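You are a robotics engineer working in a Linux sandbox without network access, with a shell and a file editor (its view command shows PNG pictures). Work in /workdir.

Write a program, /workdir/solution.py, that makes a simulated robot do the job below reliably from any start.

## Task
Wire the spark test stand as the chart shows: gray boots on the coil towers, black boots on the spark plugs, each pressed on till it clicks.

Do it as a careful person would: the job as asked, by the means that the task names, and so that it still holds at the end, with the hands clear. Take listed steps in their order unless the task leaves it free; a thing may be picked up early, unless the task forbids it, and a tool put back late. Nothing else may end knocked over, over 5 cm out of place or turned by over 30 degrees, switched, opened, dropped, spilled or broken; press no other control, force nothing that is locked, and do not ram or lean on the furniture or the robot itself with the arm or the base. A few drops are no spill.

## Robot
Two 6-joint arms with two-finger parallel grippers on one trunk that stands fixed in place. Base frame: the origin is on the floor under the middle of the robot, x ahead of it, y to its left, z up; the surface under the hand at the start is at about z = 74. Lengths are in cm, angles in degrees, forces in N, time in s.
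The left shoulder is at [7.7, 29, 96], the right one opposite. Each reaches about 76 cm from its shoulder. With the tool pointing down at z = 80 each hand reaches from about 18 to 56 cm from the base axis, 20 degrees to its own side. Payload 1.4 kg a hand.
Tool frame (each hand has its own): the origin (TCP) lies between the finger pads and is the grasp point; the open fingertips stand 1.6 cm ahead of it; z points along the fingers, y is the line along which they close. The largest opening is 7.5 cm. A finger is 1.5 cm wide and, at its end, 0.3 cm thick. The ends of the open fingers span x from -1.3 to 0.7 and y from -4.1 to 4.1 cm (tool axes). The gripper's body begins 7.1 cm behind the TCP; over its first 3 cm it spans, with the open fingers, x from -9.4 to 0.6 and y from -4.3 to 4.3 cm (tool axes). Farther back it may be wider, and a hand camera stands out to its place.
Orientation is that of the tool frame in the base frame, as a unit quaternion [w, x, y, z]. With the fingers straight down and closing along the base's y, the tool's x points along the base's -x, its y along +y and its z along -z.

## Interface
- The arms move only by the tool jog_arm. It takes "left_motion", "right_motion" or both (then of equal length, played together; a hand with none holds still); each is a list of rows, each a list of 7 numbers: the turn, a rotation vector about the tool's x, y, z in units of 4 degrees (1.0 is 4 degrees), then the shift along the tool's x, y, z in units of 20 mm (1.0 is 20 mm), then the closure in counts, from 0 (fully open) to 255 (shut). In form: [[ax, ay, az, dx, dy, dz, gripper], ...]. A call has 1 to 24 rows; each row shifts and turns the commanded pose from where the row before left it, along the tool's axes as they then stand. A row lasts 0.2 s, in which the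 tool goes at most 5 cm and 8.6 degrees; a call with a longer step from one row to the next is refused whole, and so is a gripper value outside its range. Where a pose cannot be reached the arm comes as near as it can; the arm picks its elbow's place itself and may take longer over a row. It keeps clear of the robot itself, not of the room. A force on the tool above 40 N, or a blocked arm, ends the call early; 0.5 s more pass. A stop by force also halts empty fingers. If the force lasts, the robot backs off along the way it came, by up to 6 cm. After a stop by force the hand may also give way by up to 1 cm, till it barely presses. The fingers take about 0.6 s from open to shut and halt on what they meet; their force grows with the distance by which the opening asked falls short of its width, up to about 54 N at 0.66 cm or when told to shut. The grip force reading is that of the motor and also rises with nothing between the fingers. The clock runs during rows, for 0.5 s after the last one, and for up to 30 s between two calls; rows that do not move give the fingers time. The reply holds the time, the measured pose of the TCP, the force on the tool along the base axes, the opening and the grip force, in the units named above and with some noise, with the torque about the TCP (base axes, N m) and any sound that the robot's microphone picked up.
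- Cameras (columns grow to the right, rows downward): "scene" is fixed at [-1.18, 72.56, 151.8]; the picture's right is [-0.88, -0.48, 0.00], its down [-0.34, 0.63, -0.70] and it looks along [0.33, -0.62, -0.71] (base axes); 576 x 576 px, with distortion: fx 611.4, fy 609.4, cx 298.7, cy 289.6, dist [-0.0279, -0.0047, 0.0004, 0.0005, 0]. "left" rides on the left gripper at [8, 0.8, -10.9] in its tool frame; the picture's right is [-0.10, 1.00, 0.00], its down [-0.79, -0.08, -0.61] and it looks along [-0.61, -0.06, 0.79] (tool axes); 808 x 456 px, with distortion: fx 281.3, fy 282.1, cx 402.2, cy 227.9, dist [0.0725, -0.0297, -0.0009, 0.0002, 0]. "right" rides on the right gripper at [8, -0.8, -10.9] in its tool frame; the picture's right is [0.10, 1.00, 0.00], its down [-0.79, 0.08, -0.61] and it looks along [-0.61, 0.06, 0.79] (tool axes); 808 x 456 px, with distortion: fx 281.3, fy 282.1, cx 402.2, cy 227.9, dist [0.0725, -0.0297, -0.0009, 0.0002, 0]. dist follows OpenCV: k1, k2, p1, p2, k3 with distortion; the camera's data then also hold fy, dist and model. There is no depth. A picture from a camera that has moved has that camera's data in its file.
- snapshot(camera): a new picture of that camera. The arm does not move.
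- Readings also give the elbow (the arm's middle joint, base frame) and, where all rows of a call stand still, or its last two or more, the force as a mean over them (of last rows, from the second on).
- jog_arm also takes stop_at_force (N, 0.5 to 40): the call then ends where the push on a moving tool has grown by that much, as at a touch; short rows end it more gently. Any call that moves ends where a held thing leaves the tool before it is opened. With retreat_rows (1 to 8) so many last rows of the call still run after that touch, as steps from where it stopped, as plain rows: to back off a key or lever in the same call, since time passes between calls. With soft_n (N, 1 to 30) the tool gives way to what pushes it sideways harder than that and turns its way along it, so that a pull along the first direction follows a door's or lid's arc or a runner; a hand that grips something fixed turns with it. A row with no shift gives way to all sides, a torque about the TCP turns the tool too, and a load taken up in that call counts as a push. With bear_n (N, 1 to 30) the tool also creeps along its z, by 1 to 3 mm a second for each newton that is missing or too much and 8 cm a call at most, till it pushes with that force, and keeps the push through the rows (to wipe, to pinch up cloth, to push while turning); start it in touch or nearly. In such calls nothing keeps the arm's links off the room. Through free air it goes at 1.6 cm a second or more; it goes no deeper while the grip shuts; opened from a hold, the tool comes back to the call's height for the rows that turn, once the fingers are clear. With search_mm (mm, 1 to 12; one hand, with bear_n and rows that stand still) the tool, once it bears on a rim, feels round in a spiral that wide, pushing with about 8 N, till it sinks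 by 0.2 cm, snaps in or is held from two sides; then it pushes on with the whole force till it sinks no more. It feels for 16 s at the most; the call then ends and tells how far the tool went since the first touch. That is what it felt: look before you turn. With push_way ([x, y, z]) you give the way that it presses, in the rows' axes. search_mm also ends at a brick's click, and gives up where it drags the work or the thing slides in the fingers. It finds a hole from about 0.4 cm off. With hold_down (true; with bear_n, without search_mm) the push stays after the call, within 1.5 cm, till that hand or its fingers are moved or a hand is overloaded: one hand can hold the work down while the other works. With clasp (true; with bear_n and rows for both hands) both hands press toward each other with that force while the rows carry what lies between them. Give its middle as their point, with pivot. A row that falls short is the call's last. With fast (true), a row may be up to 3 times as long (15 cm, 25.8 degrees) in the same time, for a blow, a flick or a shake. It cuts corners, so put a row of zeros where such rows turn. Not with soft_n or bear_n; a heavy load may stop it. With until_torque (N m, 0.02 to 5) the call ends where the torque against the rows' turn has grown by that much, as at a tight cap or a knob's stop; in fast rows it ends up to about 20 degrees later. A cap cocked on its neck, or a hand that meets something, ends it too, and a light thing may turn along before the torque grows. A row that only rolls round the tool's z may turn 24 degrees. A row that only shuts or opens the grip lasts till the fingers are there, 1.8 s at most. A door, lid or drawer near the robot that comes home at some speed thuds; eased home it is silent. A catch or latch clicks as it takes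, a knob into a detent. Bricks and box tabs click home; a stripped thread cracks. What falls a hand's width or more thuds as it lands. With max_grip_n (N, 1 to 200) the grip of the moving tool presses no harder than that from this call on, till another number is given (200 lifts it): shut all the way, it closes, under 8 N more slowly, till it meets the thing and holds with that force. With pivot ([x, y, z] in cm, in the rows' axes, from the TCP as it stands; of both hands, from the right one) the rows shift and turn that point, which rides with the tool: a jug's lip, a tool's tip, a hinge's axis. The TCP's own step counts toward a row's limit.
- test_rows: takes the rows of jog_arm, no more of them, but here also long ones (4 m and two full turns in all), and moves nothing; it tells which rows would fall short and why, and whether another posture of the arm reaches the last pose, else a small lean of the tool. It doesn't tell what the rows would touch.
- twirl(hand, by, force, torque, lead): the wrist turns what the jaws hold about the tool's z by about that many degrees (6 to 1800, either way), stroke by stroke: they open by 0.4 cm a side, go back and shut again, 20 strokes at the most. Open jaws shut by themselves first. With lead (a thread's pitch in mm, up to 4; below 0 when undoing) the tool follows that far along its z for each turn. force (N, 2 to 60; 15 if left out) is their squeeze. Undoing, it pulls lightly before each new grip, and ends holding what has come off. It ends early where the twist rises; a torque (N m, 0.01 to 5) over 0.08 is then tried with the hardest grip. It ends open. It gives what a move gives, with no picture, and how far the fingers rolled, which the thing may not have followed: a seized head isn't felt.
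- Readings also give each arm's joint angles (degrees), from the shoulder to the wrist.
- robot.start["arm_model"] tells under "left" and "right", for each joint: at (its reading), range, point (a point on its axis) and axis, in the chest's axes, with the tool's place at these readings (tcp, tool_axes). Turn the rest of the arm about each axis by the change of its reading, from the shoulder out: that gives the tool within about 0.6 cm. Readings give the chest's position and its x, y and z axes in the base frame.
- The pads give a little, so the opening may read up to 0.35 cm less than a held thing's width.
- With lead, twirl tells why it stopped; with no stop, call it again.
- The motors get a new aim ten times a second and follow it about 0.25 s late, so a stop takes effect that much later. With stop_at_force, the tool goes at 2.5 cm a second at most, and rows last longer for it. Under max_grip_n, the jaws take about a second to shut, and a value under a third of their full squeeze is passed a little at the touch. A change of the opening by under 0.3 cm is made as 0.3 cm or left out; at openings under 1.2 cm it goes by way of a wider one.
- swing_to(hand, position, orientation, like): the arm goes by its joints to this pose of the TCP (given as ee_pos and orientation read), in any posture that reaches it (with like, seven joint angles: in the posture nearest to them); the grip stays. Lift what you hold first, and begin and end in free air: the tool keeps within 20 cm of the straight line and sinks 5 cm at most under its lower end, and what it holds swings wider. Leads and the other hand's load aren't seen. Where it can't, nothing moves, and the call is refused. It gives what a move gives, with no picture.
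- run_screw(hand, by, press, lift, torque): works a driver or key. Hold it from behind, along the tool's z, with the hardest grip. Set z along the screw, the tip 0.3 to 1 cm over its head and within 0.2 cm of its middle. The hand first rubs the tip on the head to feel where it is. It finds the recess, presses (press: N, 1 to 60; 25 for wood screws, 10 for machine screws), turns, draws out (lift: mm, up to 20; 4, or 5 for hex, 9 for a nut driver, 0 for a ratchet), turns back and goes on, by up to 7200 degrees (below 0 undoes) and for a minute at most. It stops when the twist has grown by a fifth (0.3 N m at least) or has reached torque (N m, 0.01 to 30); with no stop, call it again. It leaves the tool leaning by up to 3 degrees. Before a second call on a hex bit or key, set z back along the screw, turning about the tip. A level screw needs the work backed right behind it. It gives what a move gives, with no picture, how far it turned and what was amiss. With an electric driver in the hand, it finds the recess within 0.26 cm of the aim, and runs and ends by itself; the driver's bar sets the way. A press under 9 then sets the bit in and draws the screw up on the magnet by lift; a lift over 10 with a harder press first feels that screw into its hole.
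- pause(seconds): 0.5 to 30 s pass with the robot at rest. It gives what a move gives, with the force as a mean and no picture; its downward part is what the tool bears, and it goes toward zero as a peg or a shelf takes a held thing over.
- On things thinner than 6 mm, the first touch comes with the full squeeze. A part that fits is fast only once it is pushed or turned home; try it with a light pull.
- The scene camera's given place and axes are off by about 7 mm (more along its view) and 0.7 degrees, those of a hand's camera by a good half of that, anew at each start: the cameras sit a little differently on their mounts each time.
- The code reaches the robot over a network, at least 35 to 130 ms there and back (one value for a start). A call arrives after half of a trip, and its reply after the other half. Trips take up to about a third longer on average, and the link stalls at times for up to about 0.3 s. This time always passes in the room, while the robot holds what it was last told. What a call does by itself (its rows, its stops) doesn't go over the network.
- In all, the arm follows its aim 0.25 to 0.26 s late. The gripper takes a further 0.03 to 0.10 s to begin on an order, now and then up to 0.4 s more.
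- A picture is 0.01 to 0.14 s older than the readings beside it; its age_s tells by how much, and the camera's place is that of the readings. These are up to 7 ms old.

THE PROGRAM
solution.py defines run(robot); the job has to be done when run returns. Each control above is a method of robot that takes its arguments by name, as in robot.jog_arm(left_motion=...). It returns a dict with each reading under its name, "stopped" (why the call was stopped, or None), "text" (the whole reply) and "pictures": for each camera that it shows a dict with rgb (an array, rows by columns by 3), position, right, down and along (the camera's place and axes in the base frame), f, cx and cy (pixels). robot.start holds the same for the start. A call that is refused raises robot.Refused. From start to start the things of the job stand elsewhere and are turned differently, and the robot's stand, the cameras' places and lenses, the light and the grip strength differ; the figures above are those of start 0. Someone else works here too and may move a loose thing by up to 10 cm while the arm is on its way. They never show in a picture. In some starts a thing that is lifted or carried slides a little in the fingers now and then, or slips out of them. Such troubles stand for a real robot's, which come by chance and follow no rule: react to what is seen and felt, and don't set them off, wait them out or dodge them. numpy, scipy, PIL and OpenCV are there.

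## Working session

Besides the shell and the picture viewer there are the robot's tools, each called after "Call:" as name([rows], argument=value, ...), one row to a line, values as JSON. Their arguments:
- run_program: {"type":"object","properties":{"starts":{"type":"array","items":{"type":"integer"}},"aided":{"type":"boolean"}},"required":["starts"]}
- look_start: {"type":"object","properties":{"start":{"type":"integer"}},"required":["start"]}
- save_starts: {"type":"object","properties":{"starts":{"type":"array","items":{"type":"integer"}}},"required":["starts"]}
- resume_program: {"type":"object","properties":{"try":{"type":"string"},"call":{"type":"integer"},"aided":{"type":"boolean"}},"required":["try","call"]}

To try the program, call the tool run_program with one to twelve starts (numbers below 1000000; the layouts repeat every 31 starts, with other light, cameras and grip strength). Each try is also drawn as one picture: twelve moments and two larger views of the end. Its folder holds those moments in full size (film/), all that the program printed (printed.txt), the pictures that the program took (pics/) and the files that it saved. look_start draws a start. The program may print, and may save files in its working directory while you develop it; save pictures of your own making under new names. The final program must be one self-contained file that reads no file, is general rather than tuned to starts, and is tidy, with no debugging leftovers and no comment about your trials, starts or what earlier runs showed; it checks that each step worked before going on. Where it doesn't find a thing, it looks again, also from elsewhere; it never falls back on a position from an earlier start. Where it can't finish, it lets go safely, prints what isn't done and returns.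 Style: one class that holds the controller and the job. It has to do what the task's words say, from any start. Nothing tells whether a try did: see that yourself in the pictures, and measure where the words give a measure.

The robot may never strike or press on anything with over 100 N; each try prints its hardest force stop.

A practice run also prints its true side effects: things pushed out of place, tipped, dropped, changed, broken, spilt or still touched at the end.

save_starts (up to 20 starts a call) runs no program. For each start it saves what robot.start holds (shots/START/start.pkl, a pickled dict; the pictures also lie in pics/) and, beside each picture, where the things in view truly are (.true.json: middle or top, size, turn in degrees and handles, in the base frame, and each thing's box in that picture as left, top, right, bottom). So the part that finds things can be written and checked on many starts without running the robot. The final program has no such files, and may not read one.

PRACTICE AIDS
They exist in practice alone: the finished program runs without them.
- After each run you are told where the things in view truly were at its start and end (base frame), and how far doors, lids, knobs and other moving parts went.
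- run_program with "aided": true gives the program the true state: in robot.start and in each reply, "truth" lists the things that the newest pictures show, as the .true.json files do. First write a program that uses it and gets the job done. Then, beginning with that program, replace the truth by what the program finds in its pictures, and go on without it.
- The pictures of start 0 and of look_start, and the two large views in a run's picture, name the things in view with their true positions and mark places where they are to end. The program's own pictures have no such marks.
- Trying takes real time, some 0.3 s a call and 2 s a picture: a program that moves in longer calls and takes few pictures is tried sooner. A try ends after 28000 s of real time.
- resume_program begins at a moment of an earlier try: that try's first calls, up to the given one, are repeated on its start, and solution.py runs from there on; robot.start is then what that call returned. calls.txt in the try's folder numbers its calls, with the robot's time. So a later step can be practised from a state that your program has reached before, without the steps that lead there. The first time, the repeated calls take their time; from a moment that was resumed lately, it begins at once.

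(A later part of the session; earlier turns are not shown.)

View /workdir/dev/z.png

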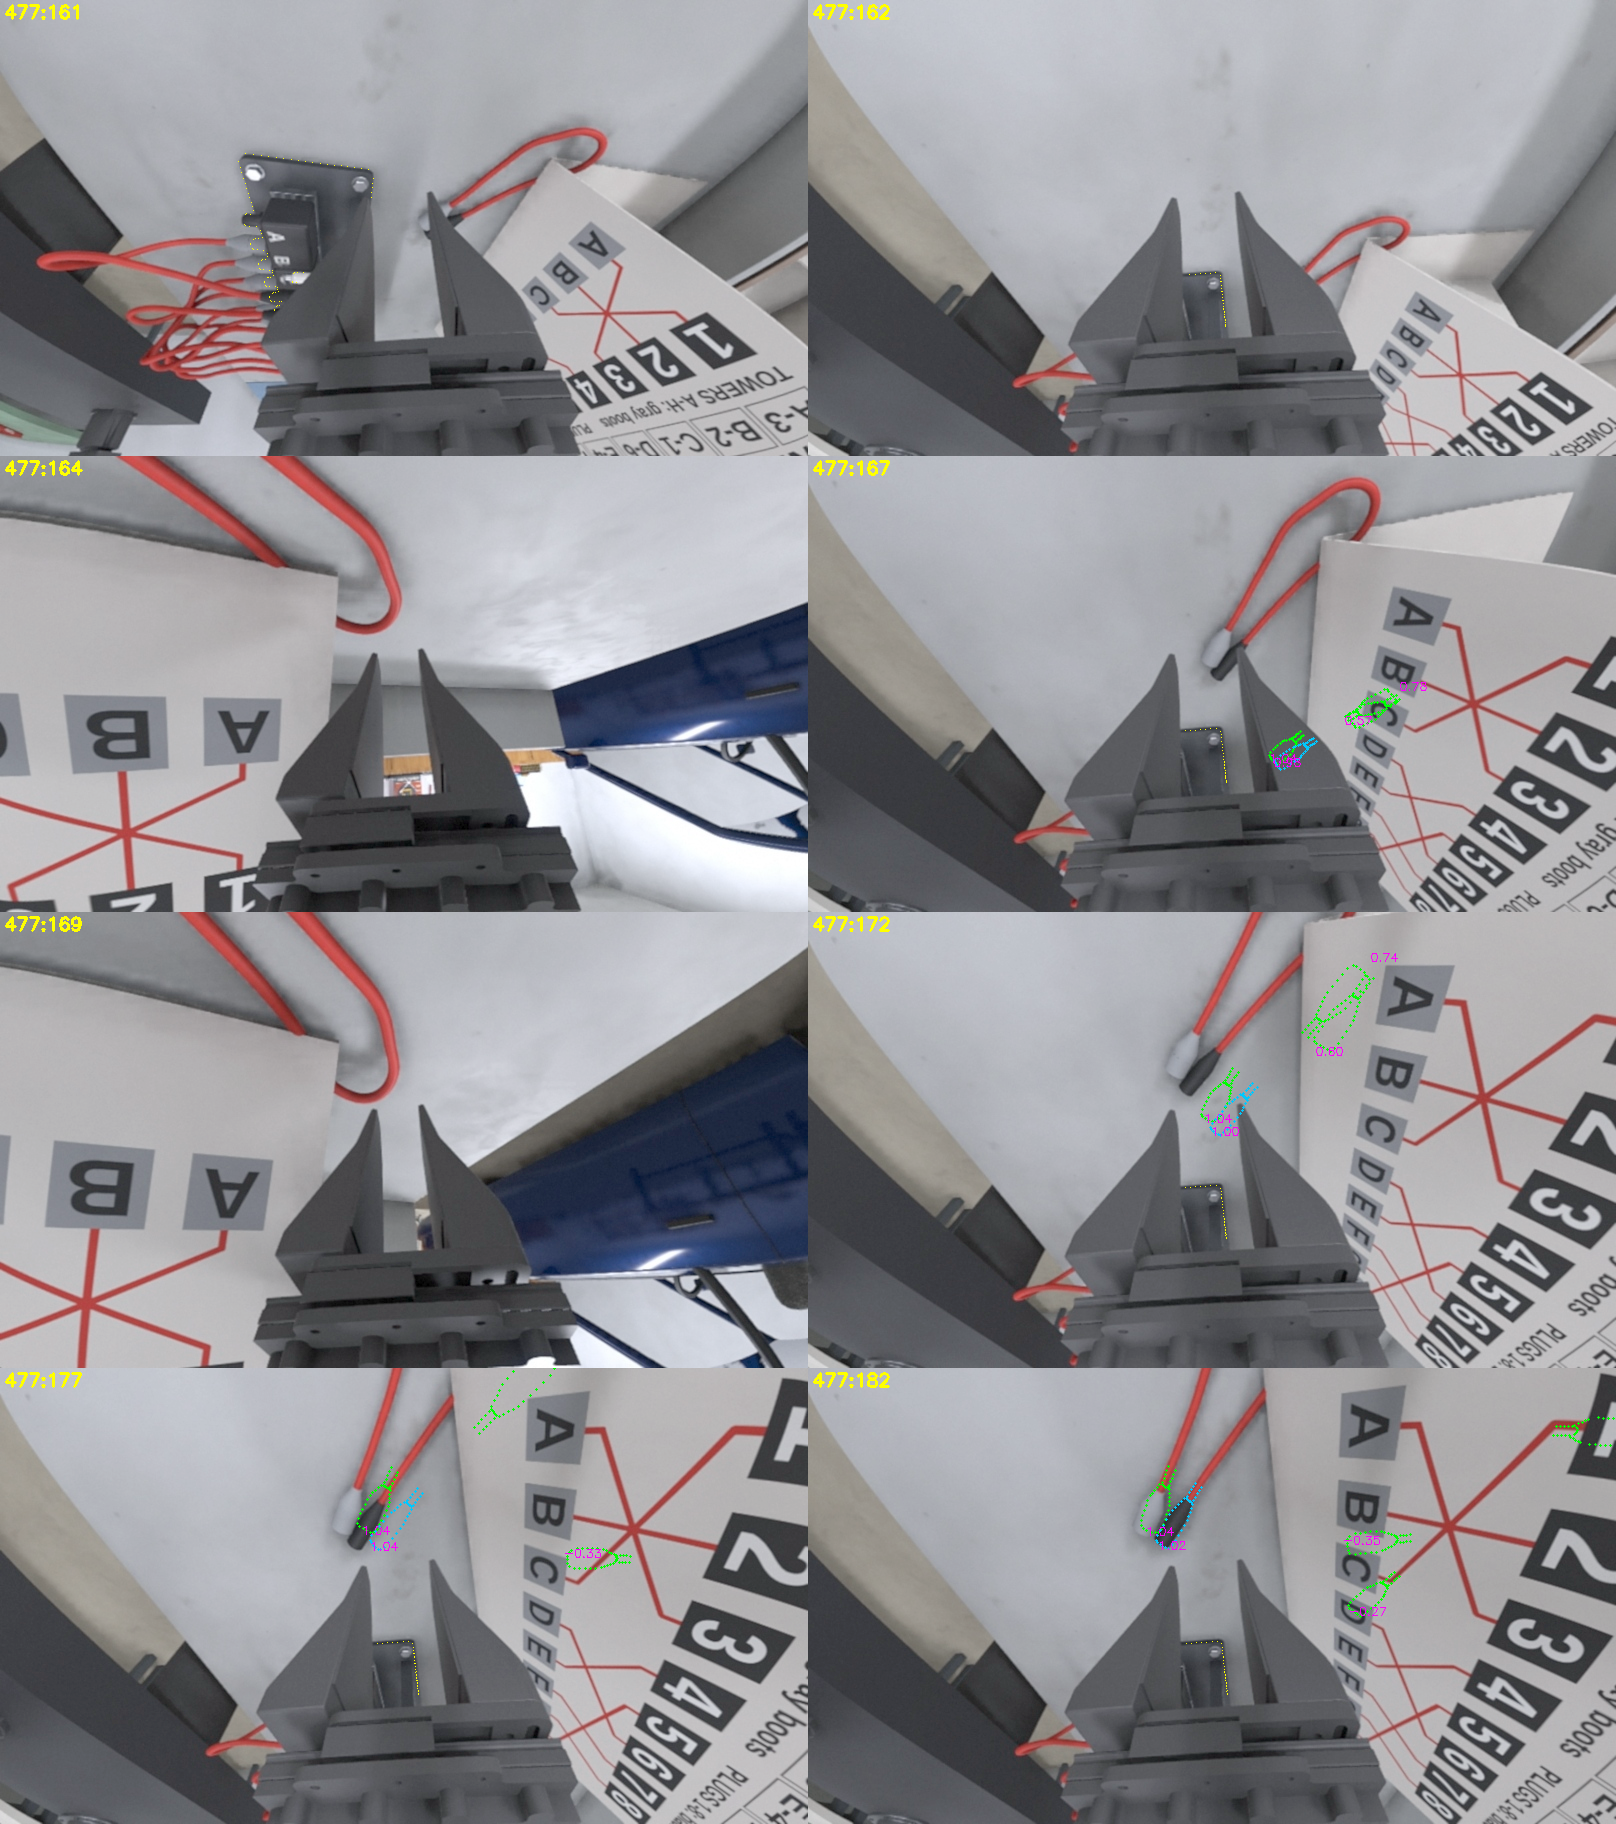

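Call:
run_program(starts=[518,524,521,497,506,507,509,510,516,520,502,505])

```text
start 518: the program ran to its end; ended at 1780 s after 1223 calls; force stops 0; side effects: none; picture: runs/035_start518/film.png
truly, at the start (base frame, cm): red ignition lead middle [27.7, 16.6, 75.1]; gray boot middle [23.1, 7.7, 75.0], turned 147.0 degrees; black boot middle [27.4, 6.1, 74.8], turned 162.0 degrees; red ignition lead middle [29.7, -30.5, 74.5]; gray boot middle [22.6, -23.3, 75.0], turned 48.0 degrees; black boot middle [26.0, -20.5, 74.9], turned 129.0 degrees; red ignition lead middle [30.7, 30.8, 74.5]; gray boot middle [31.5, 20.8, 75.0], turned -164.0 degrees; black boot middle [35.8, 21.6, 74.9], turned 53.0 degrees; red ignition lead middle [37.7, -41.4, 74.5]; gray boot middle [32.2, -32.9, 75.1], turned -106.0 degrees; black boot middle [35.0, -31.3, 74.9], turned -157.0 degrees; red ignition lead middle [46.8, 23.1, 74.5]; gray boot middle [45.7, 13.0, 75.0], turned 32.0 degrees; black boot middle [49.9, 13.1, 74.9], turned 8.0 degrees; red ignition lead middle [50.1, -45.1, 74.9]
truly, at the end (base frame, cm): red ignition lead middle [24.6, -8.6, 82.6]; gray boot middle [30.8, -4.0, 77.8], turned -89.0 degrees; black boot middle [36.7, -12.0, 84.4], turned -124.0 degrees; red ignition lead middle [24.3, -19.5, 82.5]; gray boot middle [30.8, -16.0, 77.8], turned -68.0 degrees; black boot middle [36.7, -20.0, 84.4], turned 93.0 degrees; red ignition lead middle [24.3, 5.3, 82.1]; gray boot middle [30.8, 0.0, 77.8], turned 90.0 degrees; black boot middle [36.7, 8.0, 84.4], turned 94.0 degrees; red ignition lead middle [24.4, -15.8, 82.4]; gray boot middle [30.8, -12.0, 77.8], turned -174.0 degrees; black boot middle [36.7, -16.0, 84.4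], turned 93.0 degrees; red ignition lead middle [24.7, 6.1, 81.8]; gray boot middle [30.8, 4.0, 77.8], turned 93.0 degrees; black boot middle [36.7, 4.0, 84.4], turned 93.0 degrees; red ignition lead middle [24.8, -13.8, 82.5]
move H H: the fingers didn't get down beside the boot
move H H: the boot isn't where it was seen
move H H: the boot isn't where it was seen
All leads are wired.
op 23 t 1779.7 real 3180 16 on

start 524: the program ran to its end; ended at 1797 s after 1337 calls; force stops 9, the hardest at 40 N; side effects: none; picture: runs/035_start524/film.png
truly, at the start (base frame, cm): red ignition lead middle [22.8, 35.1, 74.5]; gray boot middle [19.7, 25.5, 75.0], turned 20.0 degrees; black boot middle [24.0, 24.6, 74.9], turned 101.0 degrees; red ignition lead middle [29.4, -30.2, 74.5]; gray boot middle [23.8, -22.3, 75.0], turned 53.0 degrees; black boot middle [27.3, -19.6, 74.9], turned 98.0 degrees; red ignition lead middle [31.9, 43.4, 74.5]; gray boot middle [31.6, 33.3, 75.0], turned 37.0 degrees; black boot middle [36.0, 33.6, 74.9], turned -170.0 degrees; red ignition lead middle [36.2, -36.4, 74.5]; gray boot middle [32.6, -27.0, 75.0], turned 130.0 degrees; black boot middle [36.9, -25.8, 74.9], turned 30.0 degrees; red ignition lead middle [47.9, 30.4, 74.5]; gray boot middle [48.6, 20.7, 75.1], turned 59.0 degrees; black boot middle [53.1, 21.0, 74.9], turned 93.0 degrees; red ignition lead middle [50.1, -22.5, 74.5]
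truly, at the end (base frame, cm): red ignition lead middle [24.1, 12.2, 81.6]; gray boot middle [30.8, 10.0, 77.8], turned 96.0 degrees; red ignition lead middle [24.2, -8.3, 82.4]; red ignition lead middle [24.5, 15.8, 82.1]; gray boot middle [30.8, 14.0, 77.8], turned 87.0 degrees; black boot middle [36.7, 14.0, 84.4], turned 93.0 degrees; red ignition lead middle [24.3, -5.4, 82.6]; gray boot middle [30.8, -2.0, 77.8], turned -90.0 degrees; black boot middle [36.7, -6.0, 84.4], turned -90.0 degrees; red ignition lead middle [24.7, 1.1, 81.8]; gray boot middle [30.8, 6.0, 77.8], turned 15.0 degrees; black boot middle [36.6, -2.0, 84.4], turned 93.0 degrees; red ignition lead middle [25.1, 1.8, 82.3]; gray boot middle [30.8, 2.0, 77.8], turned -87.0 degrees; black boot middle [36.7, 5.9, 84.4], turned 90.0 degrees; red ignition lead middle [21.2, 20.2, 76.3]
move D 3: the boot isn't where it was seen
move C C: the boot has turned in the fingers
move C C: the boot has turned in the fingers
move C C: the boot wouldn't go on
move C C: the boot didn't click
move B 2: the arm was stopped on its way
lay_ready A 3: the hand can't get at the black boot
op 23 t 1796.9 real 3265 15 on

start 521: the program ran to its end; ended at 1540 s after 1084 calls; force stops 1, the hardest at 40 N; side effects: none; picture: runs/035_start521/film.png
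truly, at the start (base frame, cm): red ignition lead middle [27.2, 39.2, 74.6]; gray boot middle [24.1, 28.7, 75.0], turned 178.0 degrees; black boot middle [33.7, 30.0, 75.0], turned -76.0 degrees; red ignition lead middle [22.2, -30.1, 74.5]; gray boot middle [21.2, -20.0, 75.0], turned 10.0 degrees; black boot middle [25.6, -20.1, 74.9], turned 18.0 degrees; red ignition lead middle [48.8, 20.7, 74.8]; gray boot middle [45.3, 11.9, 75.1], turned 155.0 degrees; black boot middle [49.7, 10.9, 74.9], turned 172.0 degrees; red ignition lead middle [30.5, -36.2, 74.5]; gray boot middle [32.5, -26.2, 75.0], turned -6.0 degrees; black boot middle [36.7, -27.5, 74.9], turned 1.0 degrees; red ignition lead middle [30.6, 32.7, 74.5]; gray boot middle [35.2, 22.9, 75.0], turned 47.0 degrees; black boot middle [41.9, 30.8, 74.9], turned -118.0 degrees; red ignition lead middle [46.3, -27.6, 74.5]
truly, at the end (base frame, cm): red ignition lead middle [24.7, -3.4, 82.6]; gray boot middle [30.8, 1.0, 77.8], turned -49.0 degrees; black boot middle [36.7, -6.9, 84.4], turned 93.0 degrees; red ignition lead middle [25.3, -2.8, 82.7]; gray boot middle [30.8, -3.0, 77.8], turned -91.0 degrees; black boot middle [36.7, 1.0, 84.4], turned 87.0 degrees; red ignition lead middle [25.4, 11.0, 81.7]; gray boot middle [30.8, 13.0, 77.8], turned 76.0 degrees; black boot middle [36.7, 5.0, 84.4], turned 92.0 degrees; red ignition lead middle [24.4, -10.8, 82.1]; gray boot middle [30.8, -7.0, 77.8], turned 2.0 degrees; black boot middle [36.7, -11.0, 84.3], turned 70.0 degrees; red ignition lead middle [24.2, 10.0, 81.7]; gray boot middle [30.8, 5.0, 77.8], turned 87.0 degrees; black boot middle [36.7, 13.0, 84.4], turned 94.0 degrees; red ignition lead middle [24.8, -8.7, 82.2]
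move E E: the boot has turned in the fingers
All leads are wired.
op 21 t 1540.4 real 2854 16 on

start 497: the program ran to its end; ended at 1533 s after 1080 calls; force stops 0; side effects: none; picture: runs/035_start497/film.png
truly, at the start (base frame, cm): red ignition lead middle [38.1, 23.1, 74.5]; gray boot middle [34.6, 13.7, 75.0], turned 18.0 degrees; black boot middle [38.9, 12.6, 74.9], turned 98.0 degrees; red ignition lead middle [38.6, -36.0, 74.5]; gray boot middle [32.9, -28.1, 75.0], turned 51.0 degrees; black boot middle [36.5, -25.5, 74.9], turned 58.0 degrees; red ignition lead middle [47.1, 30.9, 74.5]; gray boot middle [42.9, 21.7, 75.0], turned 14.0 degrees; black boot middle [47.2, 20.3, 74.9], turned 95.0 degrees; red ignition lead middle [46.8, -44.2, 74.5]; gray boot middle [41.9, -35.4, 75.0], turned -168.0 degrees; black boot middle [46.0, -33.7, 74.9], turned 35.0 degrees; red ignition lead middle [63.7, 14.8, 75.0]; gray boot middle [58.9, 6.7, 75.1], turned 1.0 degrees; black boot middle [62.6, 4.2, 74.9], turned 17.0 degrees; red ignition lead middle [59.1, -28.8, 74.5]
truly, at the end (base frame, cm): red ignition lead middle [34.9, -9.2, 81.8]; gray boot middle [40.8, -4.0, 77.8], turned -44.0 degrees; black boot middle [46.7, -12.0, 84.4], turned 95.0 degrees; red ignition lead middle [34.7, -4.6, 82.4]; gray boot middle [40.8, -8.0, 77.8], turned -97.0 degrees; black boot middle [46.7, -4.0, 84.4], turned 90.0 degrees; red ignition lead middle [34.4, 5.6, 81.9]; gray boot middle [40.8, 0.0, 77.8], turned 88.0 degrees; black boot middle [46.7, 8.0, 84.4], turned 92.0 degrees; red ignition lead middle [34.4, -15.1, 82.9]; gray boot middle [40.8, -12.0, 77.8], turned -97.0 degrees; black boot middle [46.7, -16.0, 84.4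], turned 85.0 degrees; red ignition lead middle [34.7, 3.8, 82.3]; gray boot middle [40.8, 4.0, 77.8], turned 79.0 degrees; black boot middle [46.7, 4.0, 84.4], turned 94.0 degrees; red ignition lead middle [35.4, -14.9, 82.5]
move F F: the boot has turned in the fingers
move H H: the boot isn't where it was seen
All leads are wired.
op 22 t 1532.5 real 2782 16 on

start 506: the program ran to its end; ended at 1317 s after 973 calls; force stops 0; side effects: none; picture: runs/035_start506/film.png
truly, at the start (base frame, cm): red ignition lead middle [29.8, 29.2, 74.5]; gray boot middle [28.5, 19.2, 75.0], turned 31.0 degrees; black boot middle [32.9, 19.1, 74.9], turned 111.0 degrees; red ignition lead middle [32.6, -34.4, 74.5]; gray boot middle [26.3, -26.5, 75.0], turned 43.0 degrees; black boot middle [30.0, -24.2, 74.9], turned 51.0 degrees; red ignition lead middle [39.3, 41.9, 74.5]; gray boot middle [38.2, 31.8, 75.0], turned 32.0 degrees; black boot middle [42.6, 31.8, 74.9], turned 112.0 degrees; red ignition lead middle [35.3, -23.3, 74.5]; gray boot middle [28.6, -15.8, 75.0], turned 46.0 degrees; black boot middle [32.2, -13.2, 74.9], turned 54.0 degrees; red ignition lead middle [53.8, 28.8, 74.7]; gray boot middle [52.4, 18.9, 75.0], turned -175.0 degrees; red ignition lead middle [53.9, -24.2, 74.5]; gray boot middle [50.8, -14.6, 75.0], turned 23.0 degrees
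truly, at the end (base frame, cm): red ignition lead middle [29.7, 1.5, 82.6]; gray boot middle [35.8, 6.0, 77.8], turned -71.0 degrees; black boot middle [41.7, -1.9, 84.4], turned 90.0 degrees; red ignition lead middle [29.4, -5.8, 82.2]; gray boot middle [35.8, -2.0, 77.8], turned -111.0 degrees; black boot middle [41.7, -6.0, 84.4], turned 85.0 degrees; red ignition lead middle [29.4, 15.1, 82.6]; gray boot middle [35.8, 10.0, 77.8], turned 86.0 degrees; black boot middle [41.7, 18.0, 84.4], turned 94.0 degrees; red ignition lead middle [30.4, 2.2, 82.8]; gray boot middle [35.8, 2.0, 77.8], turned -174.0 degrees; black boot middle [41.7, 6.0, 84.4], turned 87.0 degrees; red ignition lead middle [29.7, 15.8, 82.3]; gray boot middle [35.8, 14.0, 77.8], turned 89.0 degrees; black boot middle [41.7, 14.0, 84.4], turned 90.0 degrees; red ignition lead middle [29.3, -9.5, 82.3]
All leads are wired.
op 20 t 1316.9 real 2473 16 on

start 507: the program ran to its end; ended at 1568 s after 1055 calls; force stops 0; side effects: none; picture: runs/035_start507/film.png
truly, at the start (base frame, cm): red ignition lead middle [22.0, 54.6, 74.5]; gray boot middle [23.9, 44.7, 75.0], turned 102.0 degrees; black boot middle [28.2, 46.0, 74.9], turned -160.0 degrees; red ignition lead middle [32.4, -3.7, 74.5]; gray boot middle [25.0, 3.2, 75.0], turned 60.0 degrees; black boot middle [27.6, 5.6, 74.9], turned -147.0 degrees; red ignition lead middle [39.6, 63.6, 74.5]; gray boot middle [37.0, 53.9, 75.0], turned 23.0 degrees; black boot middle [41.3, 53.2, 74.9], turned 103.0 degrees; red ignition lead middle [45.3, -3.3, 75.0]; gray boot middle [43.4, 6.2, 75.1], turned -161.0 degrees; black boot middle [45.5, 6.8, 74.9], turned -170.0 degrees; red ignition lead middle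 [49.9, 63.4, 74.5]; gray boot middle [46.8, 53.8, 75.0], turned 20.0 degrees; black boot middle [51.1, 52.9, 74.9], turned 101.0 degrees; red ignition lead middle [55.1, 0.5, 74.5]
truly, at the end (base frame, cm): red ignition lead middle [29.8, 26.8, 82.4]; gray boot middle [35.8, 31.0, 77.8], turned -50.0 degrees; black boot middle [41.7, 23.1, 84.4], turned 92.0 degrees; red ignition lead middle [30.2, 27.3, 82.8]; gray boot middle [35.8, 27.0, 77.8], turned 91.0 degrees; black boot middle [41.7, 31.0, 84.4], turned 90.0 degrees; red ignition lead middle [29.3, 40.4, 82.1]; gray boot middle [35.8, 35.0, 77.8], turned 88.0 degrees; black boot middle [41.6, 43.0, 84.3], turned 95.0 degrees; red ignition lead middle [29.4, 15.4, 82.3]; gray boot middle [35.8, 19.0, 77.8], turned 95.0 degrees; black boot middle [41.7, 15.0, 84.4], turned 88.0 degrees; red ignition lead middle [29.7, 41.2, 81.9]; gray boot middle [35.8, 39.0, 77.8], turned 84.0 degrees; black boot middle [41.7, 39.0, 84.4], turned 92.0 degrees; red ignition lead middle [29.4, 19.2, 82.2]
All leads are wired.
op 20 t 1567.5 real 2870 16 on

start 509: the program ran to its end; ended at 1432 s after 1017 calls; force stops 0; side effects: none; picture: runs/035_start509/film.png
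truly, at the start (base frame, cm): red ignition lead middle [21.7, 33.8, 74.5]; gray boot middle [23.5, 23.9, 75.0], turned -166.0 degrees; black boot middle [27.8, 25.2, 74.9], turned -159.0 degrees; red ignition lead middle [26.9, -30.1, 74.8]; gray boot middle [22.7, -21.0, 75.1], turned -119.0 degrees; black boot middle [19.7, -22.4, 74.9], turned -119.0 degrees; red ignition lead middle [36.5, 42.4, 74.5]; gray boot middle [35.5, 32.4, 75.0], turned 32.0 degrees; black boot middle [39.9, 32.4, 74.9], turned 113.0 degrees; red ignition lead middle [33.8, -26.1, 74.5]; gray boot middle [33.0, -16.0, 75.0], turned 18.0 degrees; black boot middle [37.5, -16.3, 74.9], turned 115.0 degrees; red ignition lead middle [50.4, 45.0, 74.5]; gray boot middle [46.5, 35.7, 75.0], turned 16.0 degrees; black boot middle [50.8, 34.4, 74.9], turned 96.0 degrees; red ignition lead middle [48.8, -14.3, 74.7]
truly, at the end (base frame, cm): red ignition lead middle [29.8, 6.7, 82.7]; gray boot middle [35.8, 10.9, 77.8], turned -16.0 degrees; black boot middle [41.7, 3.1, 84.4], turned 91.0 degrees; red ignition lead middle [29.3, -4.1, 82.8]; gray boot middle [35.7, -1.0, 77.8], turned -112.0 degrees; black boot middle [41.7, -5.0, 84.4], turned 86.0 degrees; red ignition lead middle [29.2, 20.4, 81.8]; gray boot middle [35.8, 15.0, 77.8], turned 86.0 degrees; black boot middle [41.7, 23.0, 84.4], turned 94.0 degrees; red ignition lead middle [29.4, -0.6, 82.5]; gray boot middle [35.8, 3.0, 77.8], turned -132.0 degrees; black boot middle [41.7, -1.0, 84.4], turned 87.0 degrees; red ignition lead middle [29.7, 21.3, 81.6]; gray boot middle [35.8, 19.0, 77.8], turned 89.0 degrees; black boot middle [41.7, 19.0, 84.4], turned 92.0 degrees; red ignition lead middle [29.8, 1.2, 82.5]
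All leads are wired.
op 20 t 1431.8 real 2545 16 on

start 510: the program ran to its end; ended at 1313 s after 962 calls; force stops 0; side effects: none; picture: runs/035_start510/film.png
truly, at the start (base frame, cm): red ignition lead middle [29.9, 33.4, 74.8]; gray boot middle [24.7, 24.7, 75.1], turned 13.0 degrees; black boot middle [28.8, 23.0, 74.9], turned -17.0 degrees; red ignition lead middle [31.4, -13.5, 74.5]; gray boot middle [25.7, -5.1, 75.0], turned 39.0 degrees; black boot middle [29.6, -3.0, 74.9], turned 47.0 degrees; red ignition lead middle [32.7, 42.8, 74.5]; gray boot middle [30.5, 32.9, 75.1], turned 39.0 degrees; black boot middle [34.9, 32.4, 74.9], turned 28.0 degrees; red ignition lead middle [39.6, -29.4, 74.5]; gray boot middle [37.7, -19.5, 75.0], turned 16.0 degrees; black boot middle [42.1, -19.1, 74.9], turned 24.0 degrees; red ignition lead middle [54.5, 33.2, 75.4]; gray boot middle [57.1, 23.4, 75.1], turned -169.0 degrees; black boot middle [61.2, 25.2, 74.9], turned -150.0 degrees; red ignition lead middle [47.8, -25.8, 74.5]
truly, at the end (base frame, cm): red ignition lead middle [30.0, 7.2, 82.8]; gray boot middle [35.8, 11.0, 77.8], turned 42.0 degrees; black boot middle [41.7, 3.1, 84.4], turned 90.0 degrees; red ignition lead middle [30.3, 7.6, 83.0]; gray boot middle [35.8, 7.0, 77.8], turned -170.0 degrees; black boot middle [41.7, 11.0, 84.4], turned 89.0 degrees; red ignition lead middle [29.3, 20.3, 82.4]; gray boot middle [35.8, 15.0, 77.8], turned 85.0 degrees; black boot middle [41.7, 23.0, 84.4], turned 93.0 degrees; red ignition lead middle [29.4, -0.9, 82.1]; gray boot middle [35.8, 3.0, 77.8], turned 179.0 degrees; black boot middle [41.7, -1.0, 84.3], turned 84.0 degrees; red ignition lead middle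 [29.8, 21.5, 82.1]; gray boot middle [35.8, 19.0, 77.8], turned 95.0 degrees; black boot middle [41.7, 19.0, 84.4], turned 94.0 degrees; red ignition lead middle [29.3, -4.4, 81.9]
move H 5: the fingers missed the cable
move H 5: the fingers missed the cable
All leads are wired.
op 22 t 1312.9 real 2413 16 on

start 516: the program ran to its end; ended at 2105 s after 1478 calls; force stops 4, the hardest at 54 N; side effects: ht lead is still touched; ht lead is still touched; picture: runs/035_start516/film.png
truly, at the start (base frame, cm): red ignition lead middle [34.0, 44.2, 74.5]; gray boot middle [29.5, 35.2, 75.0], turned 12.0 degrees; black boot middle [33.6, 33.7, 74.9], turned 93.0 degrees; red ignition lead middle [27.7, -19.2, 74.5]; gray boot middle [27.8, -9.1, 75.0], turned 4.0 degrees; black boot middle [32.2, -9.6, 74.9], turned 12.0 degrees; red ignition lead middle [40.4, 39.0, 74.5]; gray boot middle [37.9, 29.2, 75.0], turned 24.0 degrees; black boot middle [42.3, 28.6, 74.9], turned 105.0 degrees; red ignition lead middle [39.8, -36.1, 74.5]; gray boot middle [36.8, -26.4, 75.0], turned 22.0 degrees; black boot middle [41.2, -25.6, 74.9], turned 30.0 degrees; red ignition lead middle [47.9, 36.6, 74.5]; gray boot middle [46.2, 26.6, 75.0], turned 29.0 degrees; black boot middle [50.6, 26.4, 74.9], turned 109.0 degrees; red ignition lead middle [47.5, -34.2, 74.5]
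truly, at the end (base frame, cm): red ignition lead middle [27.4, 22.7, 75.0]; gray boot middle [35.7, 14.1, 77.8], turned 107.0 degrees; black boot middle [36.7, 33.2, 74.9], turned 117.0 degrees; red ignition lead middle [30.3, 2.1, 82.8]; black boot middle [41.7, 6.0, 84.4], turned 90.0 degrees; red ignition lead middle [29.7, 1.5, 82.6]; gray boot middle [35.8, 6.0, 77.8], turned -27.0 degrees; black boot middle [41.7, -2.0, 84.4], turned 91.0 degrees; red ignition lead middle [29.4, -5.8, 82.3]; black boot middle [41.7, -6.0, 84.4], turned 91.0 degrees; red ignition lead middle [30.0, 15.6, 78.2]; gray boot middle [35.8, 10.0, 77.8], turned 86.0 degrees; black boot middle [41.6, 18.0, 84.3], turned 106.0 degrees; red ignition lead middle [29.3, -9.7, 82.4]; gray boot middle [35.8, -6.0, 77.8], turned -127.0 degrees; black boot middle [41.7, -10.0, 84.4], turned 90.0 degrees
move B B: the boot didn't click
move B B: the boot has come off B
move B B: the boot wouldn't go on
move B B: the boot wouldn't go on
move B B: the boot isn't where it was seen
move B B: the arm was stopped on its way
move B B: the fingers missed the cable
op 25 t 2105.3 real 4039 14 on

start 520: the program ran to its end; ended at 1532 s after 1047 calls; force stops 0; side effects: none; picture: runs/035_start520/film.png
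truly, at the start (base frame, cm): red ignition lead middle [33.8, 36.4, 74.5]; gray boot middle [26.5, 29.4, 75.0], turned 1.0 degrees; black boot middle [30.0, 26.6, 74.9], turned -16.0 degrees; red ignition lead middle [28.4, -26.6, 74.5]; gray boot middle [25.8, -16.9, 75.0], turned 20.0 degrees; black boot middle [30.2, -16.2, 74.9], turned 27.0 degrees; red ignition lead middle [41.1, 49.3, 74.5]; gray boot middle [35.7, 40.6, 75.2], turned -23.0 degrees; black boot middle [40.9, 38.6, 74.9], turned 165.0 degrees; red ignition lead middle [39.8, -27.2, 74.5]; gray boot middle [36.7, -17.5, 75.0], turned 23.0 degrees; black boot middle [41.0, -16.6, 74.9], turned 30.0 degrees; red ignition lead middle [51.2, 43.1, 74.5]; gray boot middle [46.3, 34.3, 75.0], turned 10.0 degrees; black boot middle [50.4, 32.6, 74.9], turned -16.0 degrees; red ignition lead middle [47.1, -23.2, 74.5]
truly, at the end (base frame, cm): red ignition lead middle [29.3, 20.3, 82.2]; gray boot middle [35.8, 15.0, 77.8], turned 87.0 degrees; black boot middle [41.7, 23.0, 84.4], turned 94.0 degrees; red ignition lead middle [29.9, 7.8, 83.0]; gray boot middle [35.8, 7.0, 77.8], turned -174.0 degrees; black boot middle [41.7, 11.0, 84.4], turned 89.0 degrees; red ignition lead middle [29.7, 21.2, 81.9]; gray boot middle [35.8, 19.0, 77.8], turned 87.0 degrees; black boot middle [41.7, 19.0, 84.4], turned 92.0 degrees; red ignition lead middle [29.3, -4.9, 82.1]; gray boot middle [35.8, -1.0, 77.8], turned 135.0 degrees; black boot middle [41.7, -5.0, 84.4], turned 85.0 degrees; red ignition lead middle [29.6, 18.2, 81.8]; gray boot middle [35.8, 23.0, 77.8], turned 84.0 degrees; black boot middle [41.7, 15.0, 84.4], turned 93.0 degrees; red ignition lead middle [29.4, -1.0, 82.1]
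move E E: the boot has turned in the fingers
move H 5: the arm was stopped on its way
All leads are wired.
op 22 t 1531.9 real 2806 16 on

start 502: the program ran to its end; ended at 1316 s after 936 calls; force stops 0; side effects: none; picture: runs/035_start502/film.png
truly, at the start (base frame, cm): red ignition lead middle [26.2, 24.0, 74.5]; gray boot middle [27.8, 14.1, 75.0], turned -160.0 degrees; black boot middle [32.1, 15.3, 74.9], turned -160.0 degrees; red ignition lead middle [38.5, -30.2, 74.5]; gray boot middle [31.9, -22.5, 75.0], turned 46.0 degrees; black boot middle [35.5, -20.0, 74.9], turned 64.0 degrees; red ignition lead middle [43.8, 32.1, 74.5]; gray boot middle [40.6, 22.6, 75.0], turned 20.0 degrees; black boot middle [44.9, 21.6, 74.9], turned 100.0 degrees; red ignition lead middle [46.7, -41.2, 74.5]; gray boot middle [44.3, -31.6, 75.0], turned 4.0 degrees; black boot middle [47.5, -30.6, 74.9], turned 107.0 degrees; red ignition lead middle [53.5, 27.7, 74.5]; gray boot middle [51.4, 17.8, 75.0], turned 26.0 degrees; black boot middle [55.8, 17.3, 74.9], turned 107.0 degrees; red ignition lead middle [60.2, -33.6, 74.5]
truly, at the end (base frame, cm): red ignition lead middle [34.7, -8.6, 82.6]; gray boot middle [40.8, -4.0, 77.8], turned -10.0 degrees; black boot middle [46.7, -12.0, 84.4], turned 91.0 degrees; red ignition lead middle [35.3, -7.8, 82.7]; gray boot middle [40.8, -8.0, 77.8], turned 151.0 degrees; black boot middle [46.7, -4.0, 84.4], turned 89.0 degrees; red ignition lead middle [34.3, 5.4, 82.1]; gray boot middle [40.8, 0.0, 77.8], turned 88.0 degrees; black boot middle [46.7, 8.0, 84.4], turned 93.0 degrees; red ignition lead middle [34.4, -15.9, 82.3]; gray boot middle [40.8, -12.0, 77.8], turned -170.0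 degrees; black boot middle [46.7, -16.0, 84.4], turned 90.0 degrees; red ignition lead middle [34.7, 6.1, 81.9]; gray boot middle [40.8, 4.0, 77.8], turned 85.0 degrees; black boot middle [46.7, 4.0, 84.4], turned 92.0 degrees; red ignition lead middle [34.4, -19.6, 82.3]
All leads are wired.
op 20 t 1315.6 real 2356 16 on

start 505: the program ran to its end; ended at 1536 s after 1120 calls; force stops 2, the hardest at 40 N; side effects: none; picture: runs/035_start505/film.png
truly, at the start (base frame, cm): red ignition lead middle [33.1, 27.9, 74.5]; gray boot middle [35.1, 18.0, 75.0], turned 50.0 degrees; black boot middle [39.3, 19.4, 74.9], turned 130.0 degrees; red ignition lead middle [37.6, -30.6, 76.3]; gray boot middle [35.3, -21.2, 75.1], turned 11.0 degrees; black boot middle [37.1, -20.3, 75.4], turned 2.0 degrees; red ignition lead middle [50.5, 38.9, 74.5]; gray boot middle [47.1, 29.4, 75.0], turned 19.0 degrees; black boot middle [51.4, 28.4, 74.9], turned 100.0 degrees; red ignition lead middle [40.9, -23.0, 74.5]; gray boot middle [38.9, -13.0, 75.0], turned 32.0 degrees; black boot middle [43.3, -12.7, 74.9], turned 32.0 degrees; red ignition lead middle [61.7, 33.3, 74.5]; gray boot middle [60.8, 23.2, 75.0], turned 32.0 degrees; black boot middle [65.3, 23.3, 74.9], turned 117.0 degrees; red ignition lead middle [55.6, -28.8, 74.5]
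truly, at the end (base frame, cm): red ignition lead middle [39.9, 2.0, 82.5]; gray boot middle [45.8, 6.0, 77.8], turned -50.0 degrees; black boot middle [51.7, -1.9, 84.4], turned 90.0 degrees; red ignition lead middle [39.9, -3.5, 82.1]; gray boot middle [45.8, -10.0, 77.8], turned -107.0 degrees; black boot middle [51.7, 2.0, 84.4], turned 91.0 degrees; red ignition lead middle [39.3, 15.4, 82.1]; gray boot middle [45.8, 10.0, 77.8], turned 90.0 degrees; black boot middle [51.7, 18.0, 84.4], turned 93.0 degrees; red ignition lead middle [40.3, 2.5, 82.8]; gray boot middle [45.8, 2.0, 77.8], turned 85.0 degrees; black boot middle [51.7, 6.0, 84.4], turned 90.0 degrees; red ignition lead middle [39.7, 13.1, 81.9]; gray boot middle [45.8, 18.0, 77.8], turned 91.0 degrees; black boot middle [51.7, 10.0, 84.4], turned 92.0 degrees; red ignition lead middle [39.4, -5.8, 82.2]
move F 5: the arm was stopped on its way
move C C: the boot didn't click
All leads are wired.
op 22 t 1536.1 real 2780 16 on
```

```bash
cd /workdir; cp -r src old/src_v35; grep -n "== op\|#\|!!" runs/035_start516/log.txt | cut -c1-170 | sed -n '/C->C/,$p' | head -90
```

```text
732:== op 13 C->C c590 t799 real 1575
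749:    # LEAD look 130 g[ 9.85 22.7   0.81] yaw-87 up2 m1.04 wing 1 ends 2 others 2
789:      !! call 637 None ['heard: snap']
795:== op 14 C->3 c641 t880 real 1724
801:    # BLACK look 139 b[-3.09 13.06  0.9 ] yaw17 up-1 m1.03
840:== op 15 B->B c679 t929 real 1817
858:    # LEAD look 151 g[-6.83 31.26  0.95] yaw-102 up1 m1.04 wing 1 ends 2 others 1
901:      !! call 730 stopped in row 2 (left hand): the force on the tool passed its limit at 40 N (the readings are from after the stop); the commanded pose is now the m
937:      !! call 764 stopped in row 2 (left hand): the arm was blocked; the commanded pose is now the measured one ['stopped in row 2 (left hand): the arm was blocked; t
943:    # NOTE c769 look 158 the boot didn't click
946:== op 16 B->B c771 t1048 real 2087
948:      !! swing 773
983:      !! call 804 None ['heard: snap']
989:    # NOTE c809 look 163 the boot has come off B
992:== op 17 B->B c811 t1089 real 2182
1006:    # LEAD look 168 g[20.51 25.89  0.67] yaw-100 up2 m1.04 wing 1 ends 2 others 1
1076:    # NOTE c918 look 187 the boot wouldn't go on
1079:== op 18 B->B c924 t1224 real 2518
1093:    # LEAD look 192 g[19.99 25.51  0.73] yaw-102 up-1 m1.03 wing 1 ends 2 others 1
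1163:    # NOTE c1032 look 211 the boot wouldn't go on
1166:== op 19 B->B c1038 t1359 real 2952
1180:    # LEAD look 216 g[21.05 25.19  1.18] yaw-94 up-1 m0.92 wing 1 ends 2 others 1
1182:    # PINCHPLAN cost 0.73 [21.8  38.3   1.88] y67 l-5 p12
1187:    # NOTE c1051 look 217 the boot isn't where it was seen
1190:== op 20 B->B c1055 t1396 real 3000
1204:    # LEAD look 222 g[20.97 25.18  1.17] yaw-95 up-0 m0.93 wing 1 ends 2 others 1
1206:    # PINCHPLAN cost 0.79 [22.4  38.85  1.82] y58 l0 p24
1208:    # PINCH look 223
1233:    # LEAD look 229 g[21.   31.43  0.97] yaw-94 up-3 m0.93 wing 1 ends 2 others 1
1235:    # PINCHPLAN cost 0.80 [21.95 45.43  1.82] y60 l0 p24
1237:    # PINCH look 230
1262:    # LEAD look 236 g[18.93 35.35  1.05] yaw-85 up-2 m0.91 wing 1 ends 2 others 1
1264:    # PINCHPLAN cost 0.77 [22.19 47.46  1.93] y66 l-5 p24
1266:    # PINCH look 237
1291:    # LEAD look 243 g[17.02 34.72  0.86] yaw-68 up-4 m0.90 wing 1 ends 2 others 1
1293:    # PINCHPLAN cost 0.66 [16.58 47.47  1.77] y85 l0 p12
1295:    # PINCH look 244
1320:    # LEAD look 250 g[12.65 35.05  1.08] yaw-62 up-1 m0.94 wing 1 ends 2 others 1
1336:      !! call 1188 stopped in row 14 (left hand): the force on the tool passed its limit at 46 N (the readings are from after the stop); the commanded pose is now th
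1338:    # NOTE c1188 look 253 the arm was stopped on its way
1339:      !! call 1189 stopped in row 3 (left hand): the force on the tool passed its limit at 42 N (the readings are from after the stop); the commanded pose is now the
1342:== op 21 A->A c1192 t1647 real 3290
1343:      !! swing 1194
1353:    # LEAD look 257 b[-3.14 17.33  0.34] yaw26 up1 m0.96 wing False ends 1 others 0
1354:    # PINCHPLAN cost 1.29 [-8.63 14.96  1.66] y21 l0 p-0
1355:    # PINCH look 258
1359:      !! call 1207 stopped in row 2 (left hand): the force on the tool changed by as much as was asked; the commanded pose now lies on the row's line, as far along a
1365:      !! swing 1217
1377:    # LEAD look 262 g[-3.99 15.92  3.49] yaw28 up-1 m0.77 wing 1 ends 2 others 1
1378:    # PINCHPLAN cost 0.35 [-13.17  10.26   3.52] y35 l0 p-0
1380:    # PINCH look 263
1401:    # LEAD look 267 g[ 6.77 31.64  0.81] yaw8 up6 m1.04 wing -1 ends 2 others 1
1402:    # PINCHPLAN cost 0.62 [-5.81 25.31  1.66] y11 l0 p-0
1415:    # LAY (1, 1.3)
1434:    # LEAD look 275 g[ 6.04 38.35  0.74] yaw-29 up-2 m1.04 wing 1 ends 2 others 1
1473:      !! call 1304 None ['heard: snap']
1484:    # BLACK look 283 b[-2.42 23.35  0.9 ] yaw24 up-1 m1.04
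1494:    # DRAW b[-2.42 23.35  0.9 ] yaw24 up-1 m1.04 (-1, 4, 0) left 0.0 [-6.8  21.43  1.67] y24 l0 p-1
1495:    # PINCH look 284
1499:      !! call 1319 stopped in row 2 (left hand): the force on the tool changed by as much as was asked; the commanded pose now lies on the row's line, as far along a
1504:      !! swing 1328
1510:    # BLACK look 286 b[-3.97 27.36  0.86] yaw41 up-1 m1.04
1512:== op 22 C->1 c1331 t1891 real 3664
1571:      !! call 1382 stopped in row 2 (left hand): the arm was blocked; the commanded pose is now the measured one ['heard: snap', 'stopped in row 2 (left hand): the a
1577:== op 23 A->3 c1386 t1951 real 3776
1578:      !! swing 1388
1584:    # BLACK look 294 b[-3.98 27.37  0.93] yaw41 up-1 m1.04
1621:      !! call 1423 None ['heard: snap']
1627:== op 24 inspect look 301
1640:    # INSPECT 1:2.08 3:2.25 4:2.27 5:2.14 6:2.13 7:2.23 8:2.21 A:1.68 C:1.73 D:1.71 E:1.63 F:1.73 G:1.71 H:1.75
1641:== op 25 B->B c1440 t2034 real 3927
1651:    # LEAD look 309 b[-0.34 22.28  0.87] yaw20 up-0 m0.79 wing False ends 1 others 0
1652:    # PINCHPLAN cost 0.95 [-9.1  19.55  1.66] y18 l0 p-0
1653:    # PINCH look 310
1671:    # LEAD look 314 b[ 0.32 29.35  0.9 ] yaw29 up-1 m0.87 wing False ends 1 others 0
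1672:    # PINCHPLAN cost 0.36 [-11.68  14.27   1.87] y-41 l0 p-0
1673:    # PINCH look 315
1677:      !! call 1476 stopped in row 1 (left hand): the force on the tool passed its limit at 54 N (the readings are from after the stop); the commanded pose is now the
1679:    # NOTE c1478 look 315 the fingers missed the cable
```

```bash
cd /workdir; grep -n "== op\|#\|!!" runs/035_start524/log.txt | cut -c1-170 | sed -n '/C->C/,$p' | head -90
```

```text
782:== op 14 C->C c645 t884 real 1665
796:    # LEAD look 132 g[ 0.43 29.41  0.98] yaw-79 up1 m1.03 wing 1 ends 2 others 2
815:    # NOTE c669 look 136 the boot has turned in the fingers
818:== op 15 C->C c675 t955 real 1796
830:    # LEAD look 140 g[-6.15 25.36  0.85] yaw-77 up-1 m1.04 wing 1 ends 2 others 1
870:      !! call 716 stopped in row 2 (left hand): the force on the tool passed its limit at 40 N (the readings are from after the stop); the commanded pose is now the m
898:      !! call 741 stopped in row 2 (left hand): the force on the tool passed its limit at 40 N (the readings are from after the stop); the commanded pose is now the m
948:    # NOTE c785 look 149 the boot has turned in the fingers
951:== op 16 C->C c791 t1099 real 2073
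952:      !! swing 793
964:    # LEAD look 153 g[-5.9  24.53  0.73] yaw-77 up-1 m1.04 wing 1 ends 2 others 1
1000:      !! call 828 stopped in row 2 (left hand): the force on the tool passed its limit at 40 N (the readings are from after the stop); the commanded pose is now the 
1027:      !! call 853 stopped in row 2 (left hand): the force on the tool passed its limit at 40 N (the readings are from after the stop); the commanded pose is now the 
1072:      !! call 897 stopped in row 2 (left hand): the force on the tool passed its limit at 40 N (the readings are from after the stop); the commanded pose is now the 
1095:    # NOTE c915 look 162 the boot wouldn't go on
1098:== op 17 C->C c921 t1254 real 2339
1099:      !! swing 923
1111:    # LEAD look 166 g[-5.29 23.48  0.63] yaw-73 up-1 m1.03 wing 1 ends 2 others 1
1151:      !! call 962 stopped in row 2 (left hand): the force on the tool passed its limit at 40 N (the readings are from after the stop); the commanded pose is now the 
1181:      !! call 991 stopped in row 2 (left hand): the force on the tool passed its limit at 40 N (the readings are from after the stop); the commanded pose is now the 
1187:    # NOTE c995 look 173 the boot didn't click
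1190:== op 18 C->C c997 t1350 real 2494
1192:      !! swing 999
1250:      !! call 1047 None ['heard: snap']
1256:== op 19 C->3 c1052 t1403 real 2613
1262:    # BLACK look 181 b[-3.02 14.5   0.75] yaw24 up-1 m1.04
1271:    # DRAW b[-3.02 14.5   0.75] yaw24 up-1 m1.04 (-1, 4, 0) left 0.15 [-7.41 12.59  1.99] y24 l-8 p-13
1272:    # PINCH look 182
1276:      !! call 1061 stopped in row 1 (left hand): the force on the tool changed by as much as was asked; the commanded pose now lies on the row's line, as far along a
1281:      !! swing 1070
1287:    # BLACK look 184 b[-3.48 17.56  0.8 ] yaw36 up-1 m1.04
1323:== op 20 B->B c1103 t1475 real 2735
1335:    # LEAD look 194 g[ 0.53 29.04  0.81] yaw-69 up1 m1.02 wing 1 ends 1 others 1
1375:      !! call 1147 stopped in row 2 (left hand): the force on the tool passed its limit at 40 N (the readings are from after the stop); the commanded pose is now the
1408:      !! call 1178 None ['heard: snap']
1414:== op 21 B->2 c1183 t1574 real 2972
1415:      !! swing 1185
1421:    # BLACK look 203 b[-3.   19.69  0.74] yaw28 up-1 m1.04
1434:      !! call 1198 stopped in row 5 (left hand): the held thing left the tool; the commanded pose is now the measured one ['heard: thud', 'stopped in row 5 (left han
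1436:    # NOTE c1198 look 206 the arm was stopped on its way
1439:== op 22 B->2 c1201 t1603 real 3015
1440:      !! swing 1203
1446:    # BLACK look 208 b[-1.63 19.58  0.78] yaw23 up-1 m1.04
1456:    # DRAW b[-1.63 19.58  0.78] yaw23 up-1 m1.04 (-2.5, 0, 0) left 0.01 [-6.03 17.71  1.76] y23 l0 p-7
1457:    # PINCH look 209
1461:      !! call 1211 stopped in row 2 (left hand): the force on the tool changed by as much as was asked; the commanded pose now lies on the row's line, as far along a
1466:      !! swing 1220
1472:    # BLACK look 211 b[-3.89 20.03  0.79] yaw33 up-1 m1.04
1510:      !! call 1256 None ['heard: snap']
1516:== op 23 A->A c1261 t1685 real 3119
1527:    # LEAD look 221 g[11.93 23.75  0.63] yaw-52 up2 m0.94 wing 1 ends 2 others 0
1529:    # PINCHPLAN cost 0.64 [ 5.11 35.13  1.66] y99 l0 p-0
1542:    # LAY (1, 0.0)
1558:    # LEAD look 228 g[-2.77 25.14  0.7 ] yaw-97 up1 m0.96 wing 1 ends 2 others 0
1597:      !! call 1327 None ['heard: snap']
1608:    # BLACK look 236 b[-0.34 10.01  0.85] yaw-35 up-1 m0.86
1610:    # NOTE c1337 look 236 the hand can't get at the black boot
```

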